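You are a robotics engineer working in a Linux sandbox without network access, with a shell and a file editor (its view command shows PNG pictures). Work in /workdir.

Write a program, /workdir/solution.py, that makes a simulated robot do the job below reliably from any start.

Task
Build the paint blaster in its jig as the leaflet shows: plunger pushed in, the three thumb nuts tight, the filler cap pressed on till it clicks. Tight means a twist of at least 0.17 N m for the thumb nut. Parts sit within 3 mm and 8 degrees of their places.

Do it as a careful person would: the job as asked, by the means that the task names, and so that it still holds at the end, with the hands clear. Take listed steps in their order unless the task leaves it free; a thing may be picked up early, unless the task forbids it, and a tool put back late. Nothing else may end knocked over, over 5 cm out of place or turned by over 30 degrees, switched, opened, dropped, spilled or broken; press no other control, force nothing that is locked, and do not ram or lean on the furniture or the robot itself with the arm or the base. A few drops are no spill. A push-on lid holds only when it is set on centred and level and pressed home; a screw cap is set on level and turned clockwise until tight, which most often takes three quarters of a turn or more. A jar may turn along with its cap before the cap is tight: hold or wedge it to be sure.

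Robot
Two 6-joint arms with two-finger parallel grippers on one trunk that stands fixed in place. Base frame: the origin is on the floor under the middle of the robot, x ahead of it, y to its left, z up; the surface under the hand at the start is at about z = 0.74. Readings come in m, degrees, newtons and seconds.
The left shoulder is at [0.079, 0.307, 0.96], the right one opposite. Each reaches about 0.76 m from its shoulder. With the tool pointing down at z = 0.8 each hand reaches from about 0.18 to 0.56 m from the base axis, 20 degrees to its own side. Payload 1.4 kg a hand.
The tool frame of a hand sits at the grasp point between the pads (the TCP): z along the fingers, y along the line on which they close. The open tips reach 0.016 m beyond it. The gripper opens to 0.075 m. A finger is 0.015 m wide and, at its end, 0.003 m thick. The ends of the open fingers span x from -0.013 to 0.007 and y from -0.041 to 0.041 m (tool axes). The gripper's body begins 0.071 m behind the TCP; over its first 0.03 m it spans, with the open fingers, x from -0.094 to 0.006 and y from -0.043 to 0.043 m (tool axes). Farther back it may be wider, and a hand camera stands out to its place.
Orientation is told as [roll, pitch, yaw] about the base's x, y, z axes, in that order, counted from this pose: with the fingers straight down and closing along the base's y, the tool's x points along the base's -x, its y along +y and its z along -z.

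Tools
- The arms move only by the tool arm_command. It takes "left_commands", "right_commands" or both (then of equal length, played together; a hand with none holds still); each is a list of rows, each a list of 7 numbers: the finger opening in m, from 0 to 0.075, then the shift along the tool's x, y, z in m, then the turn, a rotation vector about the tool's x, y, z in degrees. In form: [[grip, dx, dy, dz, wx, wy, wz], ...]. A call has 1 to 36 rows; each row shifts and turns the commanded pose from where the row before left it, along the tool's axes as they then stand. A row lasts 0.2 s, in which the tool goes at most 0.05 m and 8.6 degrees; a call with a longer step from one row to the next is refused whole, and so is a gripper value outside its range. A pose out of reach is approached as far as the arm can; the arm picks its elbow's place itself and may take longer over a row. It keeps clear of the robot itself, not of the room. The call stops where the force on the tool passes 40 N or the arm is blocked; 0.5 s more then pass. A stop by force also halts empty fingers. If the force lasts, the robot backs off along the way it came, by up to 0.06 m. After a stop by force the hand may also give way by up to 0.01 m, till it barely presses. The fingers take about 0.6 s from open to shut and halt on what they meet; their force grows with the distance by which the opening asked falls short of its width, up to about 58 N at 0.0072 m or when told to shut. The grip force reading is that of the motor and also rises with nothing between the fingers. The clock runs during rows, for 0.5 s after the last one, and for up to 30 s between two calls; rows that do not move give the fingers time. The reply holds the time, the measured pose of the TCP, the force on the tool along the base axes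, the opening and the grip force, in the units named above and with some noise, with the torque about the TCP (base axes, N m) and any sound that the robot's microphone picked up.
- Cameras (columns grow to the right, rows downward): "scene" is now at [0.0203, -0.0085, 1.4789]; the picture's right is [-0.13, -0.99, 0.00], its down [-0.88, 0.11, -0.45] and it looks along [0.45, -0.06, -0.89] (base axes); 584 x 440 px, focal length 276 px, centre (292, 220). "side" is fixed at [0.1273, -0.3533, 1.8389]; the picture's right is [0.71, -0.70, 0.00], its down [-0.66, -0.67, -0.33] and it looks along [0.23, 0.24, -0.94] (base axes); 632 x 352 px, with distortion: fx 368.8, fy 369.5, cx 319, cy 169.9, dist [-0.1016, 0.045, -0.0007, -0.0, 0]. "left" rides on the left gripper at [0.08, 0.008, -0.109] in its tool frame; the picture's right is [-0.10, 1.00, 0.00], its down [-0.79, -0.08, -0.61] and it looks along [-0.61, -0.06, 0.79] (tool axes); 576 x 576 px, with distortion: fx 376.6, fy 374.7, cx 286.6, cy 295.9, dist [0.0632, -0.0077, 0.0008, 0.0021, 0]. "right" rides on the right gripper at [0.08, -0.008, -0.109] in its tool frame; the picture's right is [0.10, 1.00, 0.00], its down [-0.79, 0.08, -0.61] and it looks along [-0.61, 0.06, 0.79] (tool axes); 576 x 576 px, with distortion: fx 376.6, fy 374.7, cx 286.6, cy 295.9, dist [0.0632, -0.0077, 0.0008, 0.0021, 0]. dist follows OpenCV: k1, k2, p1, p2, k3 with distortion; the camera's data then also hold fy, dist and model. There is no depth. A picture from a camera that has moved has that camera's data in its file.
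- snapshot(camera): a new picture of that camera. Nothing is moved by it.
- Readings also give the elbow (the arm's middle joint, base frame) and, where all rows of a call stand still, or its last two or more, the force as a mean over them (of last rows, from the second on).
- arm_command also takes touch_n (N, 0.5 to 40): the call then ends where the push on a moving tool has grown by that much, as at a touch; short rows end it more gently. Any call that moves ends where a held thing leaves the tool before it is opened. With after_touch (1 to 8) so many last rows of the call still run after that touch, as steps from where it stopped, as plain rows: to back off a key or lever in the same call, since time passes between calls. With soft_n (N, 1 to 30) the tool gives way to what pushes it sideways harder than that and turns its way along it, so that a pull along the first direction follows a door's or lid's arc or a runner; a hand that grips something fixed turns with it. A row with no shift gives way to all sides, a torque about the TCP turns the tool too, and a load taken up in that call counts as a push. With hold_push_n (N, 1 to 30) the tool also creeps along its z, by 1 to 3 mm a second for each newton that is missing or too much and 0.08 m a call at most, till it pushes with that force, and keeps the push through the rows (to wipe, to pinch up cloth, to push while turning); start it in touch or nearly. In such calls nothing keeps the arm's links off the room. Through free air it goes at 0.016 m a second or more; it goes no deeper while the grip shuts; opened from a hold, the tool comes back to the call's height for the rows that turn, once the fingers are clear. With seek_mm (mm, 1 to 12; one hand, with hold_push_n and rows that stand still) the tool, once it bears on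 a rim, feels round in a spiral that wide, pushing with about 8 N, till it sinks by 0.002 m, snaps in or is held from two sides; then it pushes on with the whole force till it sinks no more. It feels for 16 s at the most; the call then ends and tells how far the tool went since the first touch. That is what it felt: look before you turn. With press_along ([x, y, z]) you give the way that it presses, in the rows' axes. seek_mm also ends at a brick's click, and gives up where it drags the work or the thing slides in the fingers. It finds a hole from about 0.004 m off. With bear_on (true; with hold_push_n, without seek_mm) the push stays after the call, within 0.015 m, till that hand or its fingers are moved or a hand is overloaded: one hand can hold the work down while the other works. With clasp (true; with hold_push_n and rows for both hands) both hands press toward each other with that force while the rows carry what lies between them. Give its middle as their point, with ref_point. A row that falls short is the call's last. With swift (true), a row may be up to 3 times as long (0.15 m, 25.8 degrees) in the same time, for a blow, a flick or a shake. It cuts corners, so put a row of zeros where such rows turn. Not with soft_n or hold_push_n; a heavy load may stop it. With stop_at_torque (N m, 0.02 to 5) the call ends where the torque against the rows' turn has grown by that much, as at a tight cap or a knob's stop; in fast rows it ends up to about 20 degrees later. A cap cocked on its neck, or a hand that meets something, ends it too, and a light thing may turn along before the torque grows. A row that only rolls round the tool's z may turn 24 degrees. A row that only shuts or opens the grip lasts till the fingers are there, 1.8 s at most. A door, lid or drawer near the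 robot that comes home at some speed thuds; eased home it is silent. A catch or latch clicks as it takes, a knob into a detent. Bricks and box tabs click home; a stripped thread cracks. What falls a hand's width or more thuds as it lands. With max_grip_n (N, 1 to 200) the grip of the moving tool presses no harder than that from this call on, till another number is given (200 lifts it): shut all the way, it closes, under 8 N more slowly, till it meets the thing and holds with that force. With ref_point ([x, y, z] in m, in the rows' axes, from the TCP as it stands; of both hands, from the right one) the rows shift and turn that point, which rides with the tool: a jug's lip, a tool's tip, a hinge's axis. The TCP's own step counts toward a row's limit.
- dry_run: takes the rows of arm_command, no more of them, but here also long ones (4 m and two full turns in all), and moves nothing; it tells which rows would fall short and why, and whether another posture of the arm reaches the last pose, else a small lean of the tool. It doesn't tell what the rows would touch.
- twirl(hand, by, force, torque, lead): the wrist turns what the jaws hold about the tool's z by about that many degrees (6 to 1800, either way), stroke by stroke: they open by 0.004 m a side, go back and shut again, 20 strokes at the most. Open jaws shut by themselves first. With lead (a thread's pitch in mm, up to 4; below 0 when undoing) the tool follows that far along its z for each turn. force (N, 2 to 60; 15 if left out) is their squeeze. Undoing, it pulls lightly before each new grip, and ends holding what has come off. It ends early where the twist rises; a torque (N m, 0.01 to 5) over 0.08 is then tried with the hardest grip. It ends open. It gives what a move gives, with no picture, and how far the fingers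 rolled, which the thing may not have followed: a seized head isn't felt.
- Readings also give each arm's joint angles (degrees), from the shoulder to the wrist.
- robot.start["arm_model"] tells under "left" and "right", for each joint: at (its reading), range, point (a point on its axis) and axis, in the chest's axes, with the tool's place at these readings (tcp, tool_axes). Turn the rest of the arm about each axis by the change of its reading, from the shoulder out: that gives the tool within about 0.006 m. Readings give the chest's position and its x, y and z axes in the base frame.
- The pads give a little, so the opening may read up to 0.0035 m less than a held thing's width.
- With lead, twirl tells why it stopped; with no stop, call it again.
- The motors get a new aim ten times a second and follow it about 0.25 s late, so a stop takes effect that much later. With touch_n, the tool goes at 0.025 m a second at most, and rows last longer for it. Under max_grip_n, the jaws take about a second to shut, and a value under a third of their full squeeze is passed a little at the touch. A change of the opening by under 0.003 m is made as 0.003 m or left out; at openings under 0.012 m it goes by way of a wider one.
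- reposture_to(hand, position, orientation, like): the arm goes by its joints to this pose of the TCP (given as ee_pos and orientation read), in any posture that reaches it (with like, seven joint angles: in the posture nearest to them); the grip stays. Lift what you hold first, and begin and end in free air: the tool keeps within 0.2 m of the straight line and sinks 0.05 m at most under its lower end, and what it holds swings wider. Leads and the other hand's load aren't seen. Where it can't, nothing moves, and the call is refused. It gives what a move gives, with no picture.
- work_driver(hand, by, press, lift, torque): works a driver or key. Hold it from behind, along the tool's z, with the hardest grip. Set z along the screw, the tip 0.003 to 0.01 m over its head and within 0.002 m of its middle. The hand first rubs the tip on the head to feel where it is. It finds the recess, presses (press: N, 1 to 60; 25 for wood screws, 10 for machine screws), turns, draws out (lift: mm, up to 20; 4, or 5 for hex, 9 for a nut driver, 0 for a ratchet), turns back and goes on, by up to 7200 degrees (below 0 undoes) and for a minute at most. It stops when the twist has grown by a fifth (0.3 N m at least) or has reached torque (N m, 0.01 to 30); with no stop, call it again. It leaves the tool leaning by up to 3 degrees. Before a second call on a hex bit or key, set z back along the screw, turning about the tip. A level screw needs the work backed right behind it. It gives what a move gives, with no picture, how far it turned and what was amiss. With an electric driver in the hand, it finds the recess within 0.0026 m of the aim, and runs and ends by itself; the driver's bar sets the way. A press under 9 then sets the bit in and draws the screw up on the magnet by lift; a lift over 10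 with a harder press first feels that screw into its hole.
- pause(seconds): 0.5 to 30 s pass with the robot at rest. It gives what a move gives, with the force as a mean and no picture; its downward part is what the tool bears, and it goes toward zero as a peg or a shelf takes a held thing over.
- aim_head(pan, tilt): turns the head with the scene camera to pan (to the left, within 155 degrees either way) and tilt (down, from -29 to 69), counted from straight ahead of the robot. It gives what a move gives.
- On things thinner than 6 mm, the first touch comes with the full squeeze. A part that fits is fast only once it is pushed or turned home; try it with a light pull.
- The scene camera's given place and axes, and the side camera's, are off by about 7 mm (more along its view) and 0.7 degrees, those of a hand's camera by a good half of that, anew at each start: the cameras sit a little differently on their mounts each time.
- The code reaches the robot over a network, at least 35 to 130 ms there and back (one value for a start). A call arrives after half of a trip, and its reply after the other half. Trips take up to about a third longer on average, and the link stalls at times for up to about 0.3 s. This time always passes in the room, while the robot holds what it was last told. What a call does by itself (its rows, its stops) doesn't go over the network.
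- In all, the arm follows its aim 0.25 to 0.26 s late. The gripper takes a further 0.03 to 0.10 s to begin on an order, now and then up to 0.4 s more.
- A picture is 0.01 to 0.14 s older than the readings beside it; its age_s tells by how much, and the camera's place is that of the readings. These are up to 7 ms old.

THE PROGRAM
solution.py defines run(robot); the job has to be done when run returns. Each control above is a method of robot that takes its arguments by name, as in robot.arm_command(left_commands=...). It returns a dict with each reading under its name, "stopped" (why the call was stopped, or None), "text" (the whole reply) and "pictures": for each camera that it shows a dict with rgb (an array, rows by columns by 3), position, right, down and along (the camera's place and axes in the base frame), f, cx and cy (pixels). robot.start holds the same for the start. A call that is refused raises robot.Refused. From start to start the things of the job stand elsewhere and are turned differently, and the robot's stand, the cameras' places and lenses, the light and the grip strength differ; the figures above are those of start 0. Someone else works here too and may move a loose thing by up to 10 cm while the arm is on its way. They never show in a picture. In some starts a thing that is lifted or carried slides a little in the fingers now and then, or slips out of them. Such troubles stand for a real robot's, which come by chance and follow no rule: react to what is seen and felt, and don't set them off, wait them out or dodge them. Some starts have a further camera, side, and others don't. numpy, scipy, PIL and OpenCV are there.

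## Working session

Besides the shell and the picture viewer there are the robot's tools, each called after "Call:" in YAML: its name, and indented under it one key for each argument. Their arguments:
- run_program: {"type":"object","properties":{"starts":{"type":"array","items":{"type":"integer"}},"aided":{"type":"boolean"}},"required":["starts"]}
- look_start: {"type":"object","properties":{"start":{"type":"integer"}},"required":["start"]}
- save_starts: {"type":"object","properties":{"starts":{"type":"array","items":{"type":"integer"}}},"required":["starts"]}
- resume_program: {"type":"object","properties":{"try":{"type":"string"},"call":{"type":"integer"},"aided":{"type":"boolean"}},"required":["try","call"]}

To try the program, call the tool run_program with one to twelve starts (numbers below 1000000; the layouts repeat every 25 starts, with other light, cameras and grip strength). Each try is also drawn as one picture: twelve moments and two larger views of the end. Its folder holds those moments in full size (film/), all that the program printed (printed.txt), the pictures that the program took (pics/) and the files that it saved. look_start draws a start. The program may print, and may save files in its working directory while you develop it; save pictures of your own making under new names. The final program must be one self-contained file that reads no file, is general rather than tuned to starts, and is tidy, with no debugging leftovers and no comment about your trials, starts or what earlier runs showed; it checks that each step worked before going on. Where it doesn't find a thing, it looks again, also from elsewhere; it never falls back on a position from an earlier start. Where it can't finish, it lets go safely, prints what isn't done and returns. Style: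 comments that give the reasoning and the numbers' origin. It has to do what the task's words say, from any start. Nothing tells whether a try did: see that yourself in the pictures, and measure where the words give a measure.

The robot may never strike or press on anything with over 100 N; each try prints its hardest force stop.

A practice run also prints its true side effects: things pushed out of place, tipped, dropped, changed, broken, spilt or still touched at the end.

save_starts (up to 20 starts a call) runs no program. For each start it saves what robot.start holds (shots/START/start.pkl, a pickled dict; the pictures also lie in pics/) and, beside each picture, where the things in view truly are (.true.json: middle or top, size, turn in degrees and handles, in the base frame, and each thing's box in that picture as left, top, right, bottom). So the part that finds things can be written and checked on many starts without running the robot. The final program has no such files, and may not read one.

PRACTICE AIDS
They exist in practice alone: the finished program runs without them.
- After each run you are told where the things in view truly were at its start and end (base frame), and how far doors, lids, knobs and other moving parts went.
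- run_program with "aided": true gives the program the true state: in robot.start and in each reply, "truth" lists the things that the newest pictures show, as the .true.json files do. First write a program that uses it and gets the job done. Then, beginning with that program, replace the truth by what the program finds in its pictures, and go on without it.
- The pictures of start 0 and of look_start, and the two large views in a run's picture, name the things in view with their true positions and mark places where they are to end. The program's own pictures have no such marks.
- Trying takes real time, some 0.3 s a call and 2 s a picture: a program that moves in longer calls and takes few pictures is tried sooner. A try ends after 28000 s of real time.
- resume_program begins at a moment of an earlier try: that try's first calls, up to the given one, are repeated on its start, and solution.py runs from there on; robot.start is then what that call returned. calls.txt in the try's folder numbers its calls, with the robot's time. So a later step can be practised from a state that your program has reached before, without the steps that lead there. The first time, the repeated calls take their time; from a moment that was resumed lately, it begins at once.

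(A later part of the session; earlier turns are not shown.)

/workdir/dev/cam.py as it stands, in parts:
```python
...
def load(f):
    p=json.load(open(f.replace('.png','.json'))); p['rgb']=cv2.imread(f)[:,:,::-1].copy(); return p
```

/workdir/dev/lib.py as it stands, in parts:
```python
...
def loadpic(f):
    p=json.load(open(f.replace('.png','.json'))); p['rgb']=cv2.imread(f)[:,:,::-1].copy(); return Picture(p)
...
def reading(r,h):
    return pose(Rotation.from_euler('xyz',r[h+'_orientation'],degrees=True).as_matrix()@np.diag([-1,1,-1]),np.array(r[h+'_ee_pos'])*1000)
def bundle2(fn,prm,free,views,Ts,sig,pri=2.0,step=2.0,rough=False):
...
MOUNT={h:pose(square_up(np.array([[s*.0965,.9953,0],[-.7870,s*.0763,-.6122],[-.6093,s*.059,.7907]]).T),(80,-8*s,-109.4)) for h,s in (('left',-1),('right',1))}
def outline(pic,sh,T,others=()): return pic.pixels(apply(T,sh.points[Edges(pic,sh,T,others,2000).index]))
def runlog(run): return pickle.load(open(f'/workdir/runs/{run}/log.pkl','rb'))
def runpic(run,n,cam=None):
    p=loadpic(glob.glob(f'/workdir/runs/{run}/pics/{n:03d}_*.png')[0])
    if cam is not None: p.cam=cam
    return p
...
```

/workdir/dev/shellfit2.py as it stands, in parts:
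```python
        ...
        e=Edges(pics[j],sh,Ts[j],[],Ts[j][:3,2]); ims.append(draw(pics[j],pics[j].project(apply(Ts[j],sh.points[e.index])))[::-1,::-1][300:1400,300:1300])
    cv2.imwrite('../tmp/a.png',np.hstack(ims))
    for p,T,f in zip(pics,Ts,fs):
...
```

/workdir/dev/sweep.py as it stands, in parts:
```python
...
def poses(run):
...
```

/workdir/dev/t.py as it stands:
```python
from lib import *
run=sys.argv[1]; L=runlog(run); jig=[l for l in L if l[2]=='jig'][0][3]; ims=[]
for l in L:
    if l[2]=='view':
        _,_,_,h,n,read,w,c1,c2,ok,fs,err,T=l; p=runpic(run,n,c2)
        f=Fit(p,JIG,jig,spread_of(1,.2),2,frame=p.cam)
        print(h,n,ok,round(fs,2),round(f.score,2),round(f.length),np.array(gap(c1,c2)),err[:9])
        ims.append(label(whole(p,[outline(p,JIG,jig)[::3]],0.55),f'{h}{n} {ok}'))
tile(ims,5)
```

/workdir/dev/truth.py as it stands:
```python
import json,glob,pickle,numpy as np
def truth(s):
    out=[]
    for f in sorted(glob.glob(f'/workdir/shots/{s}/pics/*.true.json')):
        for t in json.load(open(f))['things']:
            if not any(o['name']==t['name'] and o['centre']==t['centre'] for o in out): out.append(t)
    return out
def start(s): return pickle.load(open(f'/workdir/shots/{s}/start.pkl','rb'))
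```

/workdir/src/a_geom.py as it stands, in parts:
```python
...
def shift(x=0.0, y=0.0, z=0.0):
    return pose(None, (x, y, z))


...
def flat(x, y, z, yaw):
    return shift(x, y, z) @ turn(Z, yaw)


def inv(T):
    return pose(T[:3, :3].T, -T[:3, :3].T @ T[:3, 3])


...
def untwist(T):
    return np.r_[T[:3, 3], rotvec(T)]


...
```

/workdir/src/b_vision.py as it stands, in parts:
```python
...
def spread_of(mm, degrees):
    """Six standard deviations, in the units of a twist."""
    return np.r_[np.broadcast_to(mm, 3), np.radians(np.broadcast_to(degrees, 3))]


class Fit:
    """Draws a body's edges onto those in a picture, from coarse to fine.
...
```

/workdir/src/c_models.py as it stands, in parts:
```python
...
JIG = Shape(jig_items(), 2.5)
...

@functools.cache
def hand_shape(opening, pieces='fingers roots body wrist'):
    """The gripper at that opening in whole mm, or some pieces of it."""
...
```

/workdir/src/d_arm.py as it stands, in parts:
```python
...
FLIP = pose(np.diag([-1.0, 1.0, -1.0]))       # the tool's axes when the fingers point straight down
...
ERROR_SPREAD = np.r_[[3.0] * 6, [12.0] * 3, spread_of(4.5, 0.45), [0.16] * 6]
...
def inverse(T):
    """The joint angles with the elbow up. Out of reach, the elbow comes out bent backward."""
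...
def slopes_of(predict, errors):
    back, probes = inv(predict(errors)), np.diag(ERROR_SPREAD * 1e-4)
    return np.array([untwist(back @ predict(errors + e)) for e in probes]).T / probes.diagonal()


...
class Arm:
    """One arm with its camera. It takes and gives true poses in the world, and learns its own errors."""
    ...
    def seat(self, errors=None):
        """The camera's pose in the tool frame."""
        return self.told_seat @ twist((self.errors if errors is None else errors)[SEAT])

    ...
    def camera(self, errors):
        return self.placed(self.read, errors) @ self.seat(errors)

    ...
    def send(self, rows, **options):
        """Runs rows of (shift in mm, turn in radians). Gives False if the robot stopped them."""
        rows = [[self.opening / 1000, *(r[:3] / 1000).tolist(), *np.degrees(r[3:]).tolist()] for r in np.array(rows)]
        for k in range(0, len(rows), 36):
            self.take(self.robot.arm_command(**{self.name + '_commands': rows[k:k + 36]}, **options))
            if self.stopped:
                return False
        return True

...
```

View /workdir/tmp/a.png

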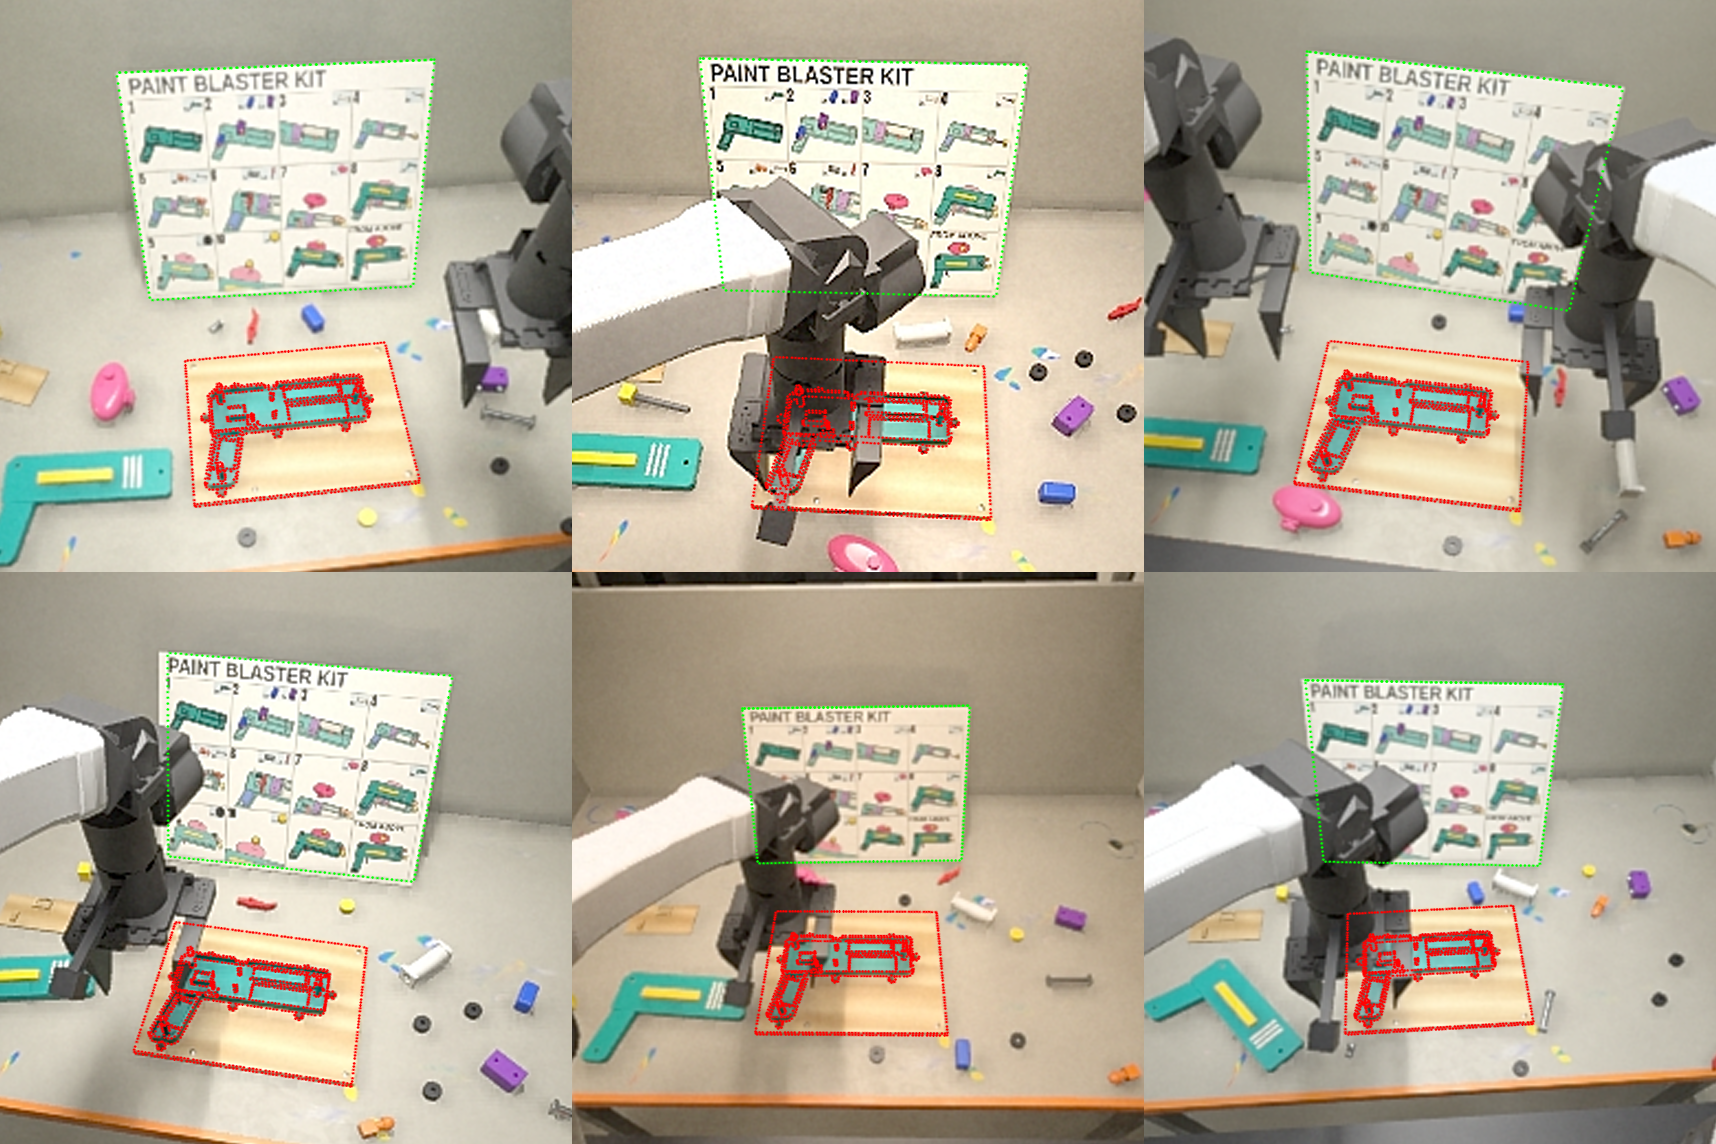

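```bash
cd /workdir/dev; python - <<'EOF'
s=open('lib.py').read()
s=s.replace('''def runlog(run): return''','''@functools.cache
def runlog(run): return''').replace('''    p=loadpic(glob.glob(f'/workdir/runs/{run}/pics/{n:03d}_*.png')[0])
''','''    calls=[l[1] for l in runlog(run) if l[0]=='call' and l[2]=='snapshot']
    fs=sorted(glob.glob(f'/workdir/runs/{run}/pics/*.png'),key=lambda f:int(f.split('/')[-1].split('_')[0]))
    p=loadpic(fs[len(fs)-len(calls)+calls.index(n)])
''')
open('lib.py','w').write(s)
EOF
python t.py 012_start0
```

```text
left 5 True 0.81 0.48 1257 [9.99 4.99] [-0.4  -1.3  -0.86 -2.48  0.98  1.66 -8.73  2.38 -8.14]
left 7 True 0.79 0.52 1236 [3.51 0.88] [ -1.01  -0.71  -1.37  -3.23   1.24   2.07 -10.75   8.91  -6.5 ]
left 9 True 0.76 0.45 1317 [7.46 0.67] [-0.93 -2.91  3.77 -6.41  1.19  1.97 -8.56  5.94 -0.37]
left 11 True 0.79 0.47 1128 [9.95 2.89] [ -0.27  -1.37   5.68 -10.73   1.1    1.46 -20.65   9.82  23.43]
left 13 False 0.78 0.03 1257 [0. 0.] [ -0.28  -1.37   5.68 -10.76   1.1    1.47 -20.69   9.94  23.42]
left 15 True 0.88 0.6 940 [7.15 0.71] [ -1.06  -0.98   4.03  -9.26   1.12   2.17 -14.67  14.01  19.15]
left 17 False 0.8 0.0 0 [0. 0.] [ -1.06  -0.98   4.03  -9.27   1.12   2.17 -14.7   14.04  19.15]
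left 19 False 0.85 0.0 0 [0. 0.] [ -1.05  -0.98   4.03  -9.29   1.11   2.17 -14.73  14.06  19.15]
left 21 False 0.87 0.59 42 [0. 0.] [ -1.05  -0.98   4.03  -9.29   1.11   2.17 -14.77  14.08  19.14]
left 23 True 0.82 0.46 1236 [3.88 1.11] [ -1.19  -0.8    3.93  -9.15   1.16   2.3  -13.93  14.7   19.11]
right 26 True 0.73 0.58 1257 [8.13 4.47] [-0.87 -0.69 -0.49 -1.32  0.36 -2.83 -3.41  3.4  -3.08]
right 28 True 0.75 0.5 1371 [2.15 0.06] [-1.27 -0.12 -1.41 -1.04  0.46 -2.46 -6.51  3.96 -4.34]
right 30 True 0.78 0.52 1215 [3.38 0.42] [-0.27 -0.24 -1.47 -0.71  0.21 -3.32 -2.2  -0.45 -5.46]
right 32 True 0.73 0.53 1167 [1.27 0.26] [-0.39 -0.15 -1.23 -1.07  0.2  -3.27 -2.74  0.04 -3.95]
right 34 True 0.83 0.53 1329 [0.56 0.23] [-0.53 -0.18 -1.2  -1.11  0.2  -3.17 -3.4   0.99 -3.89]
right 36 True 0.79 0.5 1225 [1.47 0.47] [-0.78 -0.24 -1.12 -1.15  0.29 -2.93 -4.02  2.7  -3.67]
right 38 False 0.91 0.0 0 [0. 0.] [-0.78 -0.24 -1.12 -1.15  0.29 -2.93 -4.03  2.69 -3.68]
right 40 False 0.88 0.0 0 [0. 0.] [-0.78 -0.24 -1.12 -1.16  0.29 -2.93 -4.03  2.69 -3.69]
right 42 True 0.91 0.55 1235 [1.68 0.24] [-0.56 -0.27 -0.78 -1.44  0.31 -3.18 -2.99  1.31 -2.51]
right 44 True 0.92 0.57 1197 [0.78 0.28] [-0.58 -0.23 -0.8  -1.43  0.3  -3.18 -3.09  1.4  -2.43]
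```

View /workdir/tmp/a.png

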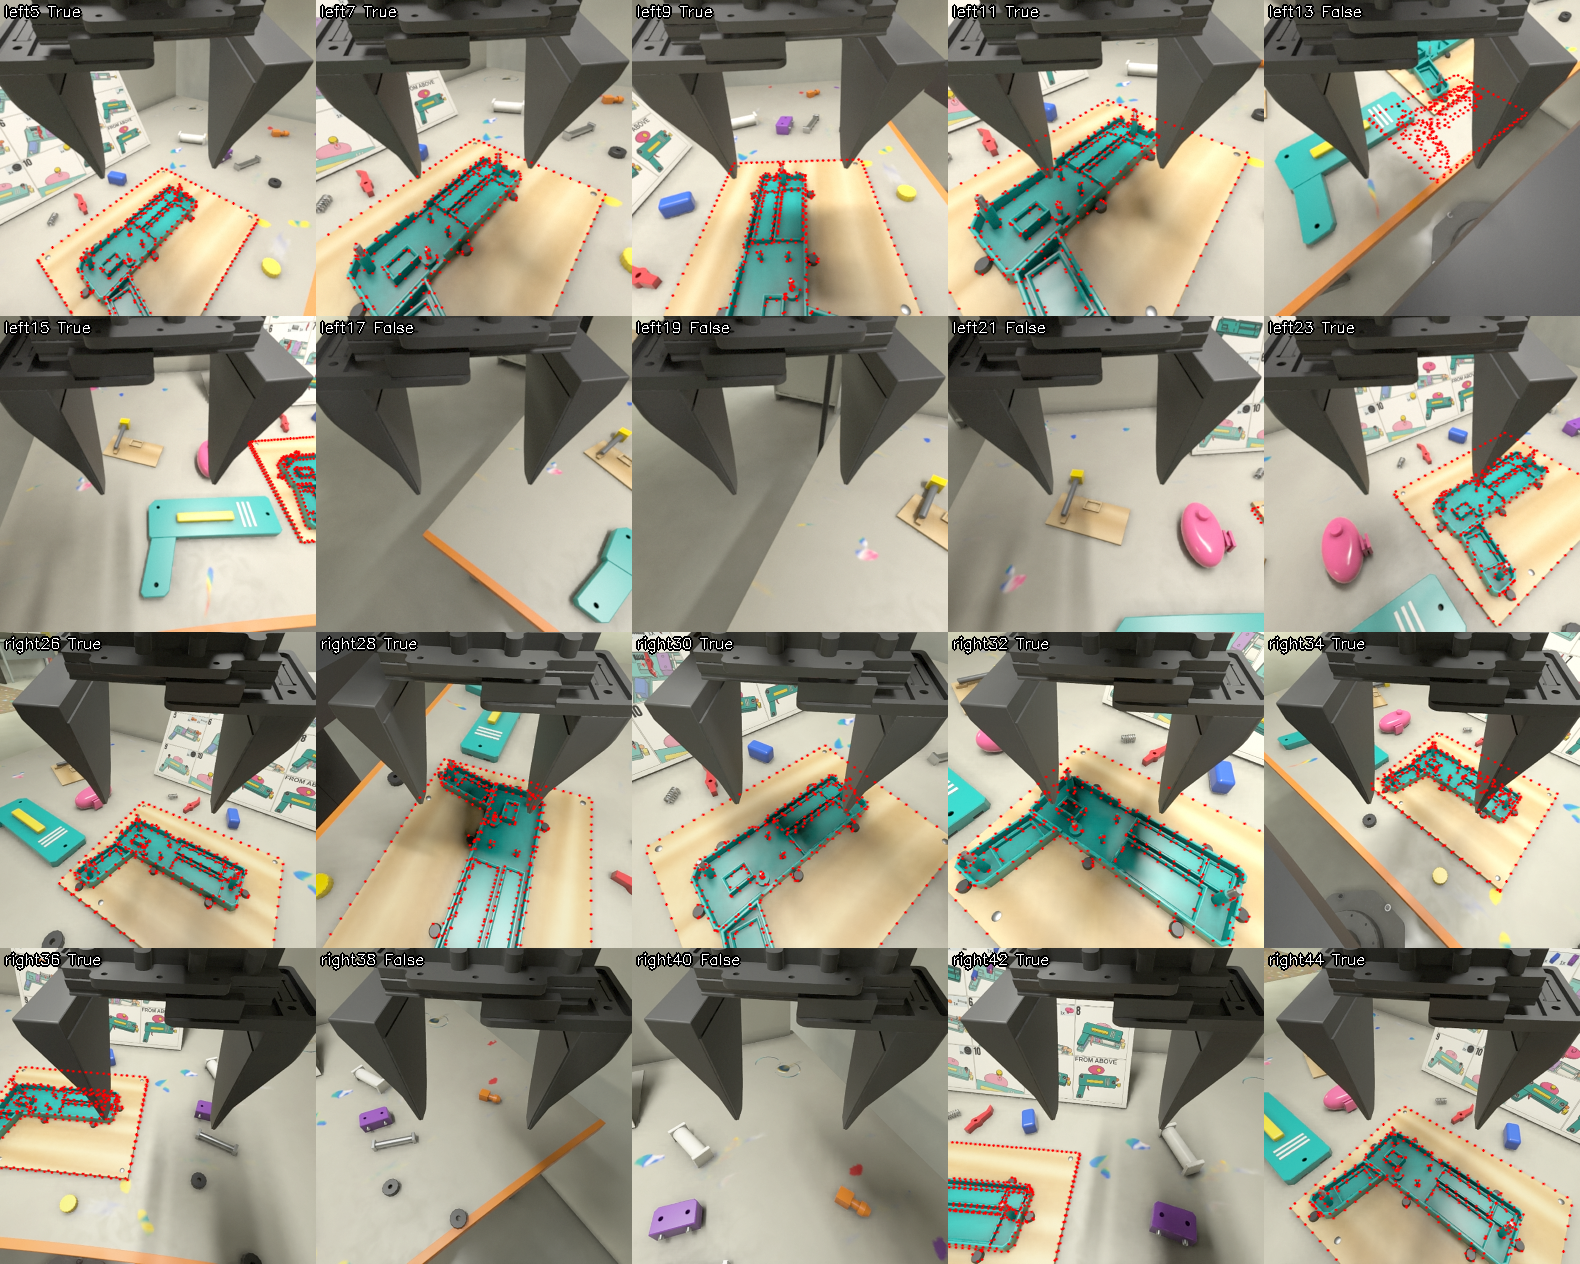

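```bash
cd /workdir/dev; cat > t2.py <<'EOF'
from lib import *
from truth import start
run=sys.argv[1]; L=runlog(run); jig=[l for l in L if l[2]=='jig'][0][3]
class R: pass
r=R(); r.start=start(int(run.split('start')[1])); A={h:Arm(r,h) for h in ('left','right')}
for l in L:
    if l[2]=='view':
        _,_,_,h,n,read,w,c1,c2,ok,fs,err,T=l; a=A[h]
        q=inverse(shift(*-a.foot)@read); c=[x for x in L if x[0]=='call' and x[1]==n-1][0][4]
        print(h,n,ok,q.round(1),c[h+'_joint angles'],err[15:])
EOF
python t2.py 012_start0 | head -11
```

```text
left 5 True [-45.3  37.3  53.9  73.9   0.4   0.9] [45.3, 37.1, 0.0, 54.3, 73.6, 90.4, 0.9] [-0.   -0.   -0.   -0.01  0.    0.  ]
left 7 True [-44.8  60.   36.9  71.6  -0.6  -1. ] [44.9, 59.6, 0.0, 37.6, 71.3, 89.4, -1.1] [-0.09 -0.1  -0.07 -0.06 -0.04 -0.02]
left 9 True [-41.8  70.5  13.5  86.3 -10.5 -40.1] [41.8, 70.3, 0.0, 14.8, 85.9, 79.5, -40.2] [-0.01 -0.13 -0.14 -0.15 -0.01 -0.07]
left 11 True [-44.   77.   18.   82.5  -1.7  -2.1] [44.1, 75.9, 0.0, 19.7, 81.6, 88.4, -2.1] [ 0.13 -1.15 -0.61 -0.17 -0.09  0.09]
left 13 False [-34.5  10.7  96.3  76.7  -1.3  -1.8] [34.6, 10.7, 0.0, 96.6, 76.6, 88.7, -1.8] [0. 0. 0. 0. 0. 0.]
left 15 True [-1.8 13.  89.4 82.9 -1.4  0.5] [1.9, 12.9, 0.0, 89.6, 82.8, 88.6, 0.5] [-0.17  0.24  0.13  0.1  -0.18  0.09]
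left 17 False [37.4  8.9 96.2 81.4 -1.2  1.9] [-37.4, 8.7, 0.0, 96.4, 81.4, 88.9, 1.9] [0. 0. 0. 0. 0. 0.]
left 19 False [28.6 42.5 54.  82.3 -0.5  0. ] [-28.6, 42.4, 0.0, 54.3, 82.2, 89.5, 0.0] [0. 0. 0. 0. 0. 0.]
left 21 False [-0.7 44.5 51.2 82.2 -0.7 -0.7] [0.7, 44.4, 0.0, 51.4, 82.1, 89.4, -0.7] [0. 0. 0. 0. 0. 0.]
left 23 True [-29.5  46.9  46.4  84.8  -0.9  -1.6] [29.5, 46.7, 0.0, 46.8, 84.6, 89.2, -1.6] [-0.04  0.48  0.29  0.11  0.09  0.07]
right 26 True [30.3 11.5 90.6 63.2  0.1 -1.3] [30.4, 11.5, 0.0, 90.6, 63.2, 90.0, 1.3] [-0.   -0.   -0.   -0.    0.   -0.01]
```

```bash
cd /workdir/dev; cat > t2.py <<'EOF'
from lib import *
from truth import start
from scipy.optimize import least_squares
class R: pass
def views(run,h):
    L=runlog(run); jig=[l for l in L if l[2]=='jig'][0][3]
    r=R(); r.start=start(int(run.split('start')[1])); a=Arm(r,h); out=[]
    for l in L:
        if l[2]=='view' and l[3]==h:
            _,_,_,h,n,read,w,c1,c2,ok,fs,err,T=l; a.errors=err.copy(); a.width=w
            if ok:
                p=runpic(run,n,c2); f=Fit(p,JIG,jig,spread_of(20,3),11,[(hand_shape(75,'fingers roots body'),p.cam@inv(a.seat()))],p.cam)
                out.append((n,read,jig@inv(f.T)@p.cam,f.info,f.score))
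    return a,out
if __name__=='__main__':
  for run in sys.argv[1:]:
    for h in ('left','right'):
        a,V=views(run,h); e0=a.errors.copy()
        def E(x): e=e0.copy(); e[:9]=x; e[15:]=0; return e
        def pr(x,v): a.read=v[1]; return a.camera(E(x))
        f=least_squares(lambda x:np.r_[np.ravel([untwist(inv(pr(x,v))@v[2])*[1,1,1,250,250,250] for v in V]),x/ERROR_SPREAD[:9]],np.zeros(9),loss='cauchy',f_scale=1.5)
        print(run,h,f.x)
        for v in V:
            a.read=v[1]; d=untwist(inv(pr(f.x,v))@v[2]); H=slopes_of(a.camera,E(f.x))[:,:6]
            print('  ',v[0],round(v[4],2),inverse(shift(*-a.foot)@v[1]).round(0),d*[1,1,1,57,57,57],np.linalg.solve(H,d))
EOF
python t2.py 012_start0 012_start3
```

```text
012_start0 left [-1.99 -1.64  1.08 -4.77  1.63  3.03 -1.46 11.99  0.12]
   5 0.48 [-45.  37.  54.  74.   0.   1.] [-0.47 -1.71  0.25  0.58  0.06 -0.2 ] [ 0.02  0.15  0.3   0.14 -0.06  0.19]
   7 0.53 [-45.  60.  37.  72.  -1.  -1.] [-1.28 -4.81 -0.52 -0.46 -0.17  0.08] [-0.14 -2.62  5.66 -3.49 -0.07 -0.05]
   9 0.46 [-42.  70.  14.  86. -11. -40.] [ 1.28  0.08  0.53 -0.65  0.1   0.34] [  0.08  -9.25  18.7  -10.11  -0.26  -0.19]
   11 0.52 [-44.  77.  18.  82.  -2.  -2.] [ 0.34  0.49 -8.19 -3.74  0.24 -0.04] [  0.14 -30.09  57.96 -31.63  -0.18   0.04]
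   15 0.61 [-2. 13. 89. 83. -1.  1.] [-5.53  0.78 -6.54  0.04  0.59  0.41] [-1.08 -0.75 -0.37  1.14  0.73  1.11]
   23 0.5 [-29.  47.  46.  85.  -1.  -2.] [ 1.11 -4.89 -0.26  0.51 -0.21 -0.2 ] [ 0.22 -1.15  3.   -1.31 -0.27 -0.18]
012_start0 right [-0.69 -0.44  0.35 -2.37  0.29 -3.07 -3.26  2.37  0.65]
   26 0.58 [30. 11. 91. 63.  0. -1.] [-0.82  0.64 -1.51  0.03  0.14 -0.02] [-0.12 -0.16 -0.12  0.31  0.14  0.22]
   28 0.53 [35. 44. 66. 72. -0. 72.] [-0.72 -0.96 -0.56  0.01 -0.01 -0.07] [-0.15  0.06 -0.06 -0.04 -0.02  0.2 ]
   30 0.55 [ 25.  48.  59.  75.  -1. -66.] [ 1.27 -0.98 -0.68 -0.1  -0.01 -0.26] [ 0.24  0.38 -0.72  0.45 -0.17 -0.04]
   32 0.54 [30. 61. 42. 80. -0.  2.] [ 0.31 -0.11  0.55  0.01 -0.3  -0.03] [ 0.02  0.1  -0.07 -0.04 -0.26 -0.19]
   34 0.59 [35.  8. 97. 77. -0.  4.] [ 0.63 -0.31 -0.57 -0.29 -0.26 -0.07] [ 0.1  -0.3   0.13 -0.14 -0.21 -0.21]
   36 0.61 [ 0.  8. 97. 78. -0.  4.] [ 0.41 -1.16 -0.27 -0.59  0.28  0.09] [ 0.04 -0.52  0.41 -0.45  0.34  0.07]
   42 0.55 [ 1. 42. 55. 78. -0.  3.] [-0.78  0.09  1.55  0.1   0.21  0.38] [-0.18  0.47 -0.52  0.19  0.42  0.01]
   44 0.57 [30. 41. 55. 78. -0.  4.] [-0.1   0.15  0.05  0.29 -0.13  0.1 ] [-0.05  0.28 -0.36  0.37 -0.07 -0.12]
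012_start3 left [-0.83  0.1   0.14 -0.59  1.43 -2.06 18.84 -2.89  2.2 ]
   5 0.6 [-24.  21.  79.  66.   1.   1.] [-1.1   0.57 -1.12  0.06  0.17  0.  ] [-0.15 -0.11 -0.08  0.23  0.18  0.25]
   7 0.58 [-27.  49.  56.  72.  13.  81.] [-1.07 -0.51 -0.03 -0.04  0.26  0.08] [-0.09  0.42 -0.69  0.53  0.12  0.25]
   9 0.47 [-18.  43.  69.  67. -16. -76.] [ 1.82  0.67  0.34 -0.03 -0.21 -0.06] [-0.06  0.55 -1.03  0.68 -0.05 -0.08]
   11 0.6 [-24.  39.  80.  46.  -1.   3.] [ 1.16 -0.19 -0.72  0.03 -0.1   0.01] [ 0.14 -0.13  0.16  0.01 -0.11 -0.21]
   13 0.58 [-36.   3. 102.  74.  -1.   4.] [-0.23 -0.12  0.04 -0.28  0.22  0.04] [-0.04 -0.17  0.06 -0.19  0.18  0.14]
   15 0.55 [  1.   3. 103.  75.  -1.   2.] [ 1.08 -1.49  1.17 -0.46 -0.64 -0.08] [ 0.21 -0.27  0.5  -0.63 -0.6  -0.54]
   21 0.56 [ 1. 34. 67. 71. -2.  2.] [ 1.71 -0.    0.01 -0.04 -0.33 -0.41] [ 0.33  0.06 -0.1   0.06 -0.56 -0.21]
   23 0.57 [-30.  34.  67.  72.  -1.   3.] [-0.15  0.44  0.04  0.15  0.17  0.06] [-0.03  0.18 -0.3   0.25  0.19  0.09]
012_start3 right [-0.    0.34  0.7   1.57 -2.2  -0.22 23.85 -1.79  3.96]
   26 0.52 [43. 22. 88. 40. -1. -1.] [-1.11 -1.16 -0.76 -0.13  0.15  0.15] [-0.22 -0.32  0.57 -0.37  0.32  0.17]
   28 0.5 [38. 51. 57. 47. 21. 38.] [-0.59  0.63 -0.42  0.12  0.24  0.19] [-0.06  0.33 -0.79  0.78  0.16  0.16]
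   30 0.54 [ 52.  54.  52.  50. -19. -43.] [ 0.13 -0.45  0.35  0.13 -0.11 -0.08] [-0.01  0.26 -0.34  0.27 -0.03 -0.06]
   32 0.5 [46. 50. 67. 31. -0. -3.] [ 1.55 -0.33  0.37  0.22  0.05 -0.09] [ 0.2   0.28 -0.34  0.29 -0.13 -0.08]
   34 0.57 [ 37.   2. 102.  72.   3.  -2.] [ 0.29  0.23  0.28 -0.32 -0.05 -0.12] [ 0.11 -0.11 -0.03 -0.19 -0.09 -0.05]
   36 0.59 [  1.   1. 103.  73.   2.  -0.] [ 7.91  0.18 -2.63 -0.71 -0.49 -0.15] [ 1.59 -0.89  0.05  0.09 -0.42 -1.78]
   44 0.53 [32. 33. 67. 69.  2. -2.] [-0.19  0.11 -0.07 -0.25  0.02  0.25] [-0.11 -0.15  0.11 -0.19  0.21 -0.08]
```

```bash
cd /workdir/dev; cat > t3.py <<'EOF'
from lib import *
from scipy.optimize import least_squares
class R: pass
def data():
    out=[]
    WS=flat(425,-84,748,-90)@shift(-103.5,5,0)
    fs,prm,Ts=pickle.load(open('../tmp/shell4.pkl','rb')); pics=[loadpic(f) for f in fs]
    st,L=pickle.load(open('../runs/007_start0/log.pkl','rb'))
    rs=[r for n,a,r,p in L if n=='snapshot' and a['camera']=='right']
    out.append(('007',st,[('right',r,p.told,WS@inv(T),1) for r,p,T in zip(rs,pics,Ts)][:16]))
    for run in ('008_start1','008_start10'):
        st,o=pickle.load(open(f'../runs/{run}/poses.pkl','rb')); out.append((run,st,[x for x in o if x[4]>0.3]))
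    return out
for name,st,o in data():
    h=o[0][0]; r=R(); r.start=st; a=Arm(r,h)
    def E(x): return np.r_[x,np.zeros(6)]
    def pr(x,v): a.read=v[2]@inv(a.told_seat); return a.camera(E(x))
    f=least_squares(lambda x:np.r_[np.ravel([untwist(inv(pr(x,v))@v[3])*[1,1,1,250,250,250] for v in o]),x/ERROR_SPREAD[:15]],np.zeros(15),x_scale=ERROR_SPREAD[:15],loss='cauchy',f_scale=1.5)
    print(name,h,f.x[:9])
    rows=[]
    for k,v in enumerate(o):
        d=untwist(inv(pr(f.x,v))@v[3]); H=slopes_of(a.camera,E(f.x))[:,:6]; q=inverse(shift(*-a.foot)@a.read); W=np.array([1,1,1,250,250,250.])
        dq=np.linalg.solve((H.T*W**2)@H+np.eye(6)/.7**2,(H.T*W**2)@d)
        rows.append((k,q.round(0),round(q[1]+q[2]+q[3]-180),dq.round(1)))
    if name=='007':
        for x in rows: print('  ',*x)
    else:
        print(' pitch,dq234:',[(x[2],round(float(x[3][1:4].sum()),1)) for x in sorted(rows,key=lambda x:x[2])])
        print(' q5,dq5:',[(int(x[1][4]),float(x[3][4])) for x in sorted(rows,key=lambda x:x[1][4])][::2])
EOF
python t3.py
```

```text
007 right [ 0.34  0.26 -0.26 -2.38  0.17 -3.4  -8.97 -7.82  3.79]
   0 [ 30.  44.  63.  73.   0. -30.] 0 [ 0.   0.  -0.2  0.1  0.1  0.1]
   1 [ 36.  18. 107.  37.  -9. -25.] -18 [-0.   0.1 -0.1  0.3  0.1  0. ]
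   2 [33. 42. 66. 72. -0. 27.] 0 [ 0.  -0.  -0.  -0.1 -0.  -0.1]
   3 [ 28.  41.  70.  70.   0. -88.] 0 [ 0.1 -0.   0.1 -0.1 -0.1  0. ]
   4 [33. 38. 74. 68. -0. 76.] 0 [ 0.1  0.  -0.   0.1  0.  -0.1]
   5 [  28.   38.   73.   69.    0. -117.] 0 [ 0.1  0.1 -0.2  0.1 -0.   0. ]
   6 [ 17.  68.  35.  86.   3. -17.] 9 [ 0.1  0.   0.3 -0.6 -0.1 -0.6]
   7 [24. 45. 80. 57.  0. 56.] 1 [-0.4  3.  -4.8  5.2  1.2  0.7]
   8 [ 14.  43.  81.  56.   0. -84.] 0 [ 0.1 -0.  -0.1  0.2  0.1 -0. ]
   9 [32. 52. 65. 63.  0. 48.] 0 [-0.1  0.1 -0.2  0.1  0.  -0. ]
   10 [ 23.  49.  71.  61.   0. -93.] 1 [-0.   0.  -0.   0.   0.   0.1]
   11 [38. 67. 36. 77.  0. 42.] 0 [-0.2  0.1 -0.   0.   0.   0.1]
   12 [  30.   58.   54.   68.   -0. -100.] 0 [-0.2  0.1 -0.1  0.   0.   0.2]
   13 [ 37.  71.  30.  87.   6. -37.] 8 [ 0.2 -1.6  1.8 -2.6  0.   1.4]
   14 [46. 51. 67. 62.  0. 34.] 0 [-1.  -1.9  3.6 -4.2  1.7  0.3]
   15 [  38.   44.   79.   57.    0. -107.] 1 [-0.1 -0.   0.1 -0.2 -0.   0.2]
008_start1 right [-0.    0.03  0.95  0.8   0.5   1.63  7.7  -0.86  0.62]
 pitch,dq234: [(-25, 0.2), (-20, 0.1), (-19, 0.3), (-13, 0.2), (-13, 0.1), (-7, 0.1), (-7, 0.1), (-6, 0.1), (-4, 0.0), (-4, -0.1), (-3, 0.2), (-3, 0.1), (-2, 0.0), (-2, -0.3), (-1, -0.1), (-1, -0.1), (-1, -0.2), (0, 0.0), (0, 0.0), (0, -0.2), (0, 0.1), (0, -0.2), (0, 0.1), (0, -0.1), (0, 0.0), (0, 0.2), (0, 0.0), (0, -0.1), (0, -0.1), (0, 0.0), (1, 0.1), (1, 0.1), (2, -0.1), (3, -0.3), (3, 0.0), (4, 0.0), (4, -0.1), (5, 0.1), (6, -0.4), (9, -0.2)]
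 q5,dq5: [(-20, 0.2), (-14, 0.2), (-10, -0.1), (-7, -0.0), (-5, -0.0), (-4, -0.1), (-2, 0.2), (-1, -0.1), (0, 0.0), (0, -0.1), (0, -0.0), (0, -0.0), (0, -0.1), (0, 0.0), (0, -0.0), (0, -0.1), (2, -0.1), (3, -0.1), (4, 0.2), (7, 0.0)]
008_start10 left [ 1.24  0.63  1.63 -0.86 -3.67  1.48  7.92  4.    6.39]
 pitch,dq234: [(-24, 0.1), (-19, 0.1), (-18, 0.1), (-13, 0.0), (-12, 0.1), (-7, 0.1), (-7, 0.0), (-6, 0.1), (-4, 0.1), (-4, -0.1), (-3, 0.1), (-3, 0.1), (-3, -0.1), (-1, 0.1), (0, 0.1), (0, 0.0), (0, -0.2), (0, -0.2), (0, 0.0), (0, -0.1), (0, -0.2), (0, 0.1), (0, 0.0), (0, 0.0), (0, -0.2), (0, 0.1), (0, 0.0), (0, 0.0), (0, -0.1), (0, 0.0), (1, 0.1), (1, 0.0), (2, -0.1), (3, -0.1), (3, 0.0), (4, 0.1), (4, -0.1), (5, 0.2), (6, -0.3), (10, -0.1)]
 q5,dq5: [(-14, -0.0), (-6, 0.0), (-4, -0.0), (-2, 0.1), (0, -0.1), (0, -0.0), (0, -0.1), (0, 0.1), (0, -0.0), (0, 0.0), (0, 0.1), (0, 0.1), (0, 0.1), (2, -0.0), (3, -0.1), (4, 0.0), (6, -0.1), (9, -0.2), (12, -0.1), (16, -0.1)]
```

```bash
cd /workdir/dev; cat > t3.py <<'EOF'
from lib import *
L=runlog('012_start0')
for l in L:
    if l[0]=='call' and 6<=l[1]<=13:
        r=l[4]
        if l[2]=='arm_command':
            print(l[1],len(l[3]['left_commands']),np.array(l[3]['left_commands'])[-4:,1:]*[1e3,1e3,1e3,1,1,1],r['stopped'],[r['left_'+k] for k in ('ee_pos','orientation','force','moment','joint angles')],r['time_s'],r['text'][:r['text'].find('time_s')])
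        else: p=runpic('012_start0',l[1]); print(l[1],untwist(p.told@inv(MOUNT['left'])@FLIP)*[1,1,1,57.3,57.3,57.3],r)
for n in (9,11,14): print(json.load(open(f'../runs/012_start0/pics/{n:03d}_left.json'))['age_s'])
for l in L:
    if l[2]=='view' and l[4] in (7,9,11): print(untwist(l[-1]@FLIP)*[1,1,1,57.3,57.3,57.3])
EOF
python t3.py
```

```text
6 5 [[-10.05   0.67  28.6    0.26   1.16   0.4 ]
 [ -8.89   1.15  35.05   0.33   1.35   0.46]
 [ -5.08   1.23  29.87   0.28   1.11   0.37]
 [ -1.81   0.6   12.58   0.12   0.46   0.15]] None [[0.4159, -0.0552, 0.8778], [-0.3, -11.5, -45.9], [3.8, -4.6, 0.3], [0.06, 0.02, 0.05], [44.9, 59.6, 0.0, 37.6, 71.3, 89.4, -1.1]] 14.6 
7 [416.07 -55.5  878.21  -4.87 -10.72 -45.9 ] {'stopped': None, 'text': 'taken', 'taken': ''}
8 8 [[ 1.68  5.54  0.69  2.27  0.28  7.61]
 [ 2.2   4.49  0.79  2.11 -0.07  6.98]
 [ 2.03  2.77  0.68  1.53 -0.25  5.1 ]
 [ 0.89  0.94  0.27  0.59 -0.13  1.98]] None [[0.4405, -0.043, 0.8851], [-2.1, -13.6, -82.5], [0.2, 0.3, 0.6], [-0.02, -0.06, 0.05], [41.8, 70.3, 0.0, 14.8, 85.9, 79.5, -40.2]] 17.1 
9 [442.02 -44.39 889.14 -11.51 -10.55 -82.5 ] {'stopped': None, 'text': 'taken', 'taken': ''}
10 9 [[-0.13 -3.65  8.46 -1.55  0.65 -6.7 ]
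 [-0.2  -3.43  7.43 -1.41  0.41 -5.84]
 [-0.17 -2.58  5.28 -1.02  0.19 -4.13]
 [-0.02 -1.02  1.99 -0.39  0.06 -1.57]] None [[0.4125, -0.0454, 0.8178], [-1.5, -2.8, -46.1], [3.3, -2.0, 0.1], [0.05, 0.05, -0.03], [44.1, 75.9, 0.0, 19.7, 81.6, 88.4, -2.1]] 19.7 
11 [411.94 -44.86 816.25  -2.46  -1.82 -46.24] {'stopped': None, 'text': 'taken', 'taken': ''}
12 13 [[30.12  4.15 -6.67  0.04  1.04 -0.96]
 [24.48  2.99 -2.91  0.05  0.82 -0.76]
 [16.34  1.77 -0.55  0.04  0.54 -0.49]
 [ 5.91  0.69 -0.13  0.01  0.19 -0.18]] stopped in row 13 (left hand): the arm was blocked; the commanded pose is now the measured one [[0.2734, 0.1501, 0.9673], [-1.4, 3.8, -36.4], [-2.2, 1.4, -2.5], [-0.07, -0.03, -0.03], [34.6, 10.7, 0.0, 96.6, 76.6, 88.7, -1.8]] 23.6 
13 [273.36 150.22 968.31  -0.12   4.07 -36.37] {'stopped': None, 'text': 'taken', 'taken': ''}
0.034
0.031
0.041
[417.2  -63.41 880.84  -5.84 -14.23 -44.34]
[435.33 -48.6  880.84 -10.74 -12.34 -81.6 ]
[428.83 -74.88 855.68  -5.84 -14.23 -44.34]
```

```bash
cd /workdir/dev; cat > t3.py <<'EOF'
from lib import *
from truth import truth
im=np.full((760,1500,3),255,np.uint8); im2=im.copy()
P=[]
for s in range(25):
    t=truth(s); S=[x for x in t if 'shell' in x['name']][0]['centre']
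    for x in t:
        c=np.array(x['centre'])*1000; d=c-np.array(S)*1000
        if 'shell' in x['name']: continue
        P.append(np.r_[c[:2],d[:2]])
        col={'cover':(150,150,0),'tank':(180,80,255),'plunger':(0,190,220),'rest':(100,150,200)}.get(x['name'].split()[-1],(0,0,0))
        cv2.circle(im,(int(750-d[1]),int(420-d[0])),4,col,-1)
cv2.rectangle(im,(750-166,420-128),(750+134,420+103),(0,0,255))
for k in range(-700,701,100): cv2.putText(im,str(k),(735-k,740),0,.45,(0,0,0))
for k in range(-300,400,100): cv2.putText(im,str(k),(5,425-k),0,.45,(0,0,0))
P=np.array(P); print(P.min(0),P.max(0),len(P)); cv2.imwrite('../tmp/a.png',cv2.resize(im,None,fx=.7,fy=.7,interpolation=cv2.INTER_AREA))
print([ (s,tuple((np.array([x for x in truth(s) if 'shell' in x['name']][0]['centre'][:2])*1000).astype(int).tolist())) for s in range(25)])
EOF
python t3.py
```

```text
[ 217. -601. -179. -517.] [764. 584. 319. 490.] 366
[(0, (425, -84)), (1, (375, -84)), (2, (475, -34)), (3, (475, 116)), (4, (425, 16)), (5, (375, 16)), (6, (425, -34)), (7, (425, -34)), (8, (425, 16)), (9, (375, -84)), (10, (375, 66)), (11, (425, 16)), (12, (475, 117)), (13, (375, 66)), (14, (475, 16)), (15, (375, 17)), (16, (475, -34)), (17, (425, 66)), (18, (475, -34)), (19, (425, 117)), (20, (425, 117)), (21, (425, 66)), (22, (475, 117)), (23, (425, -34)), (24, (425, -34))]
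```

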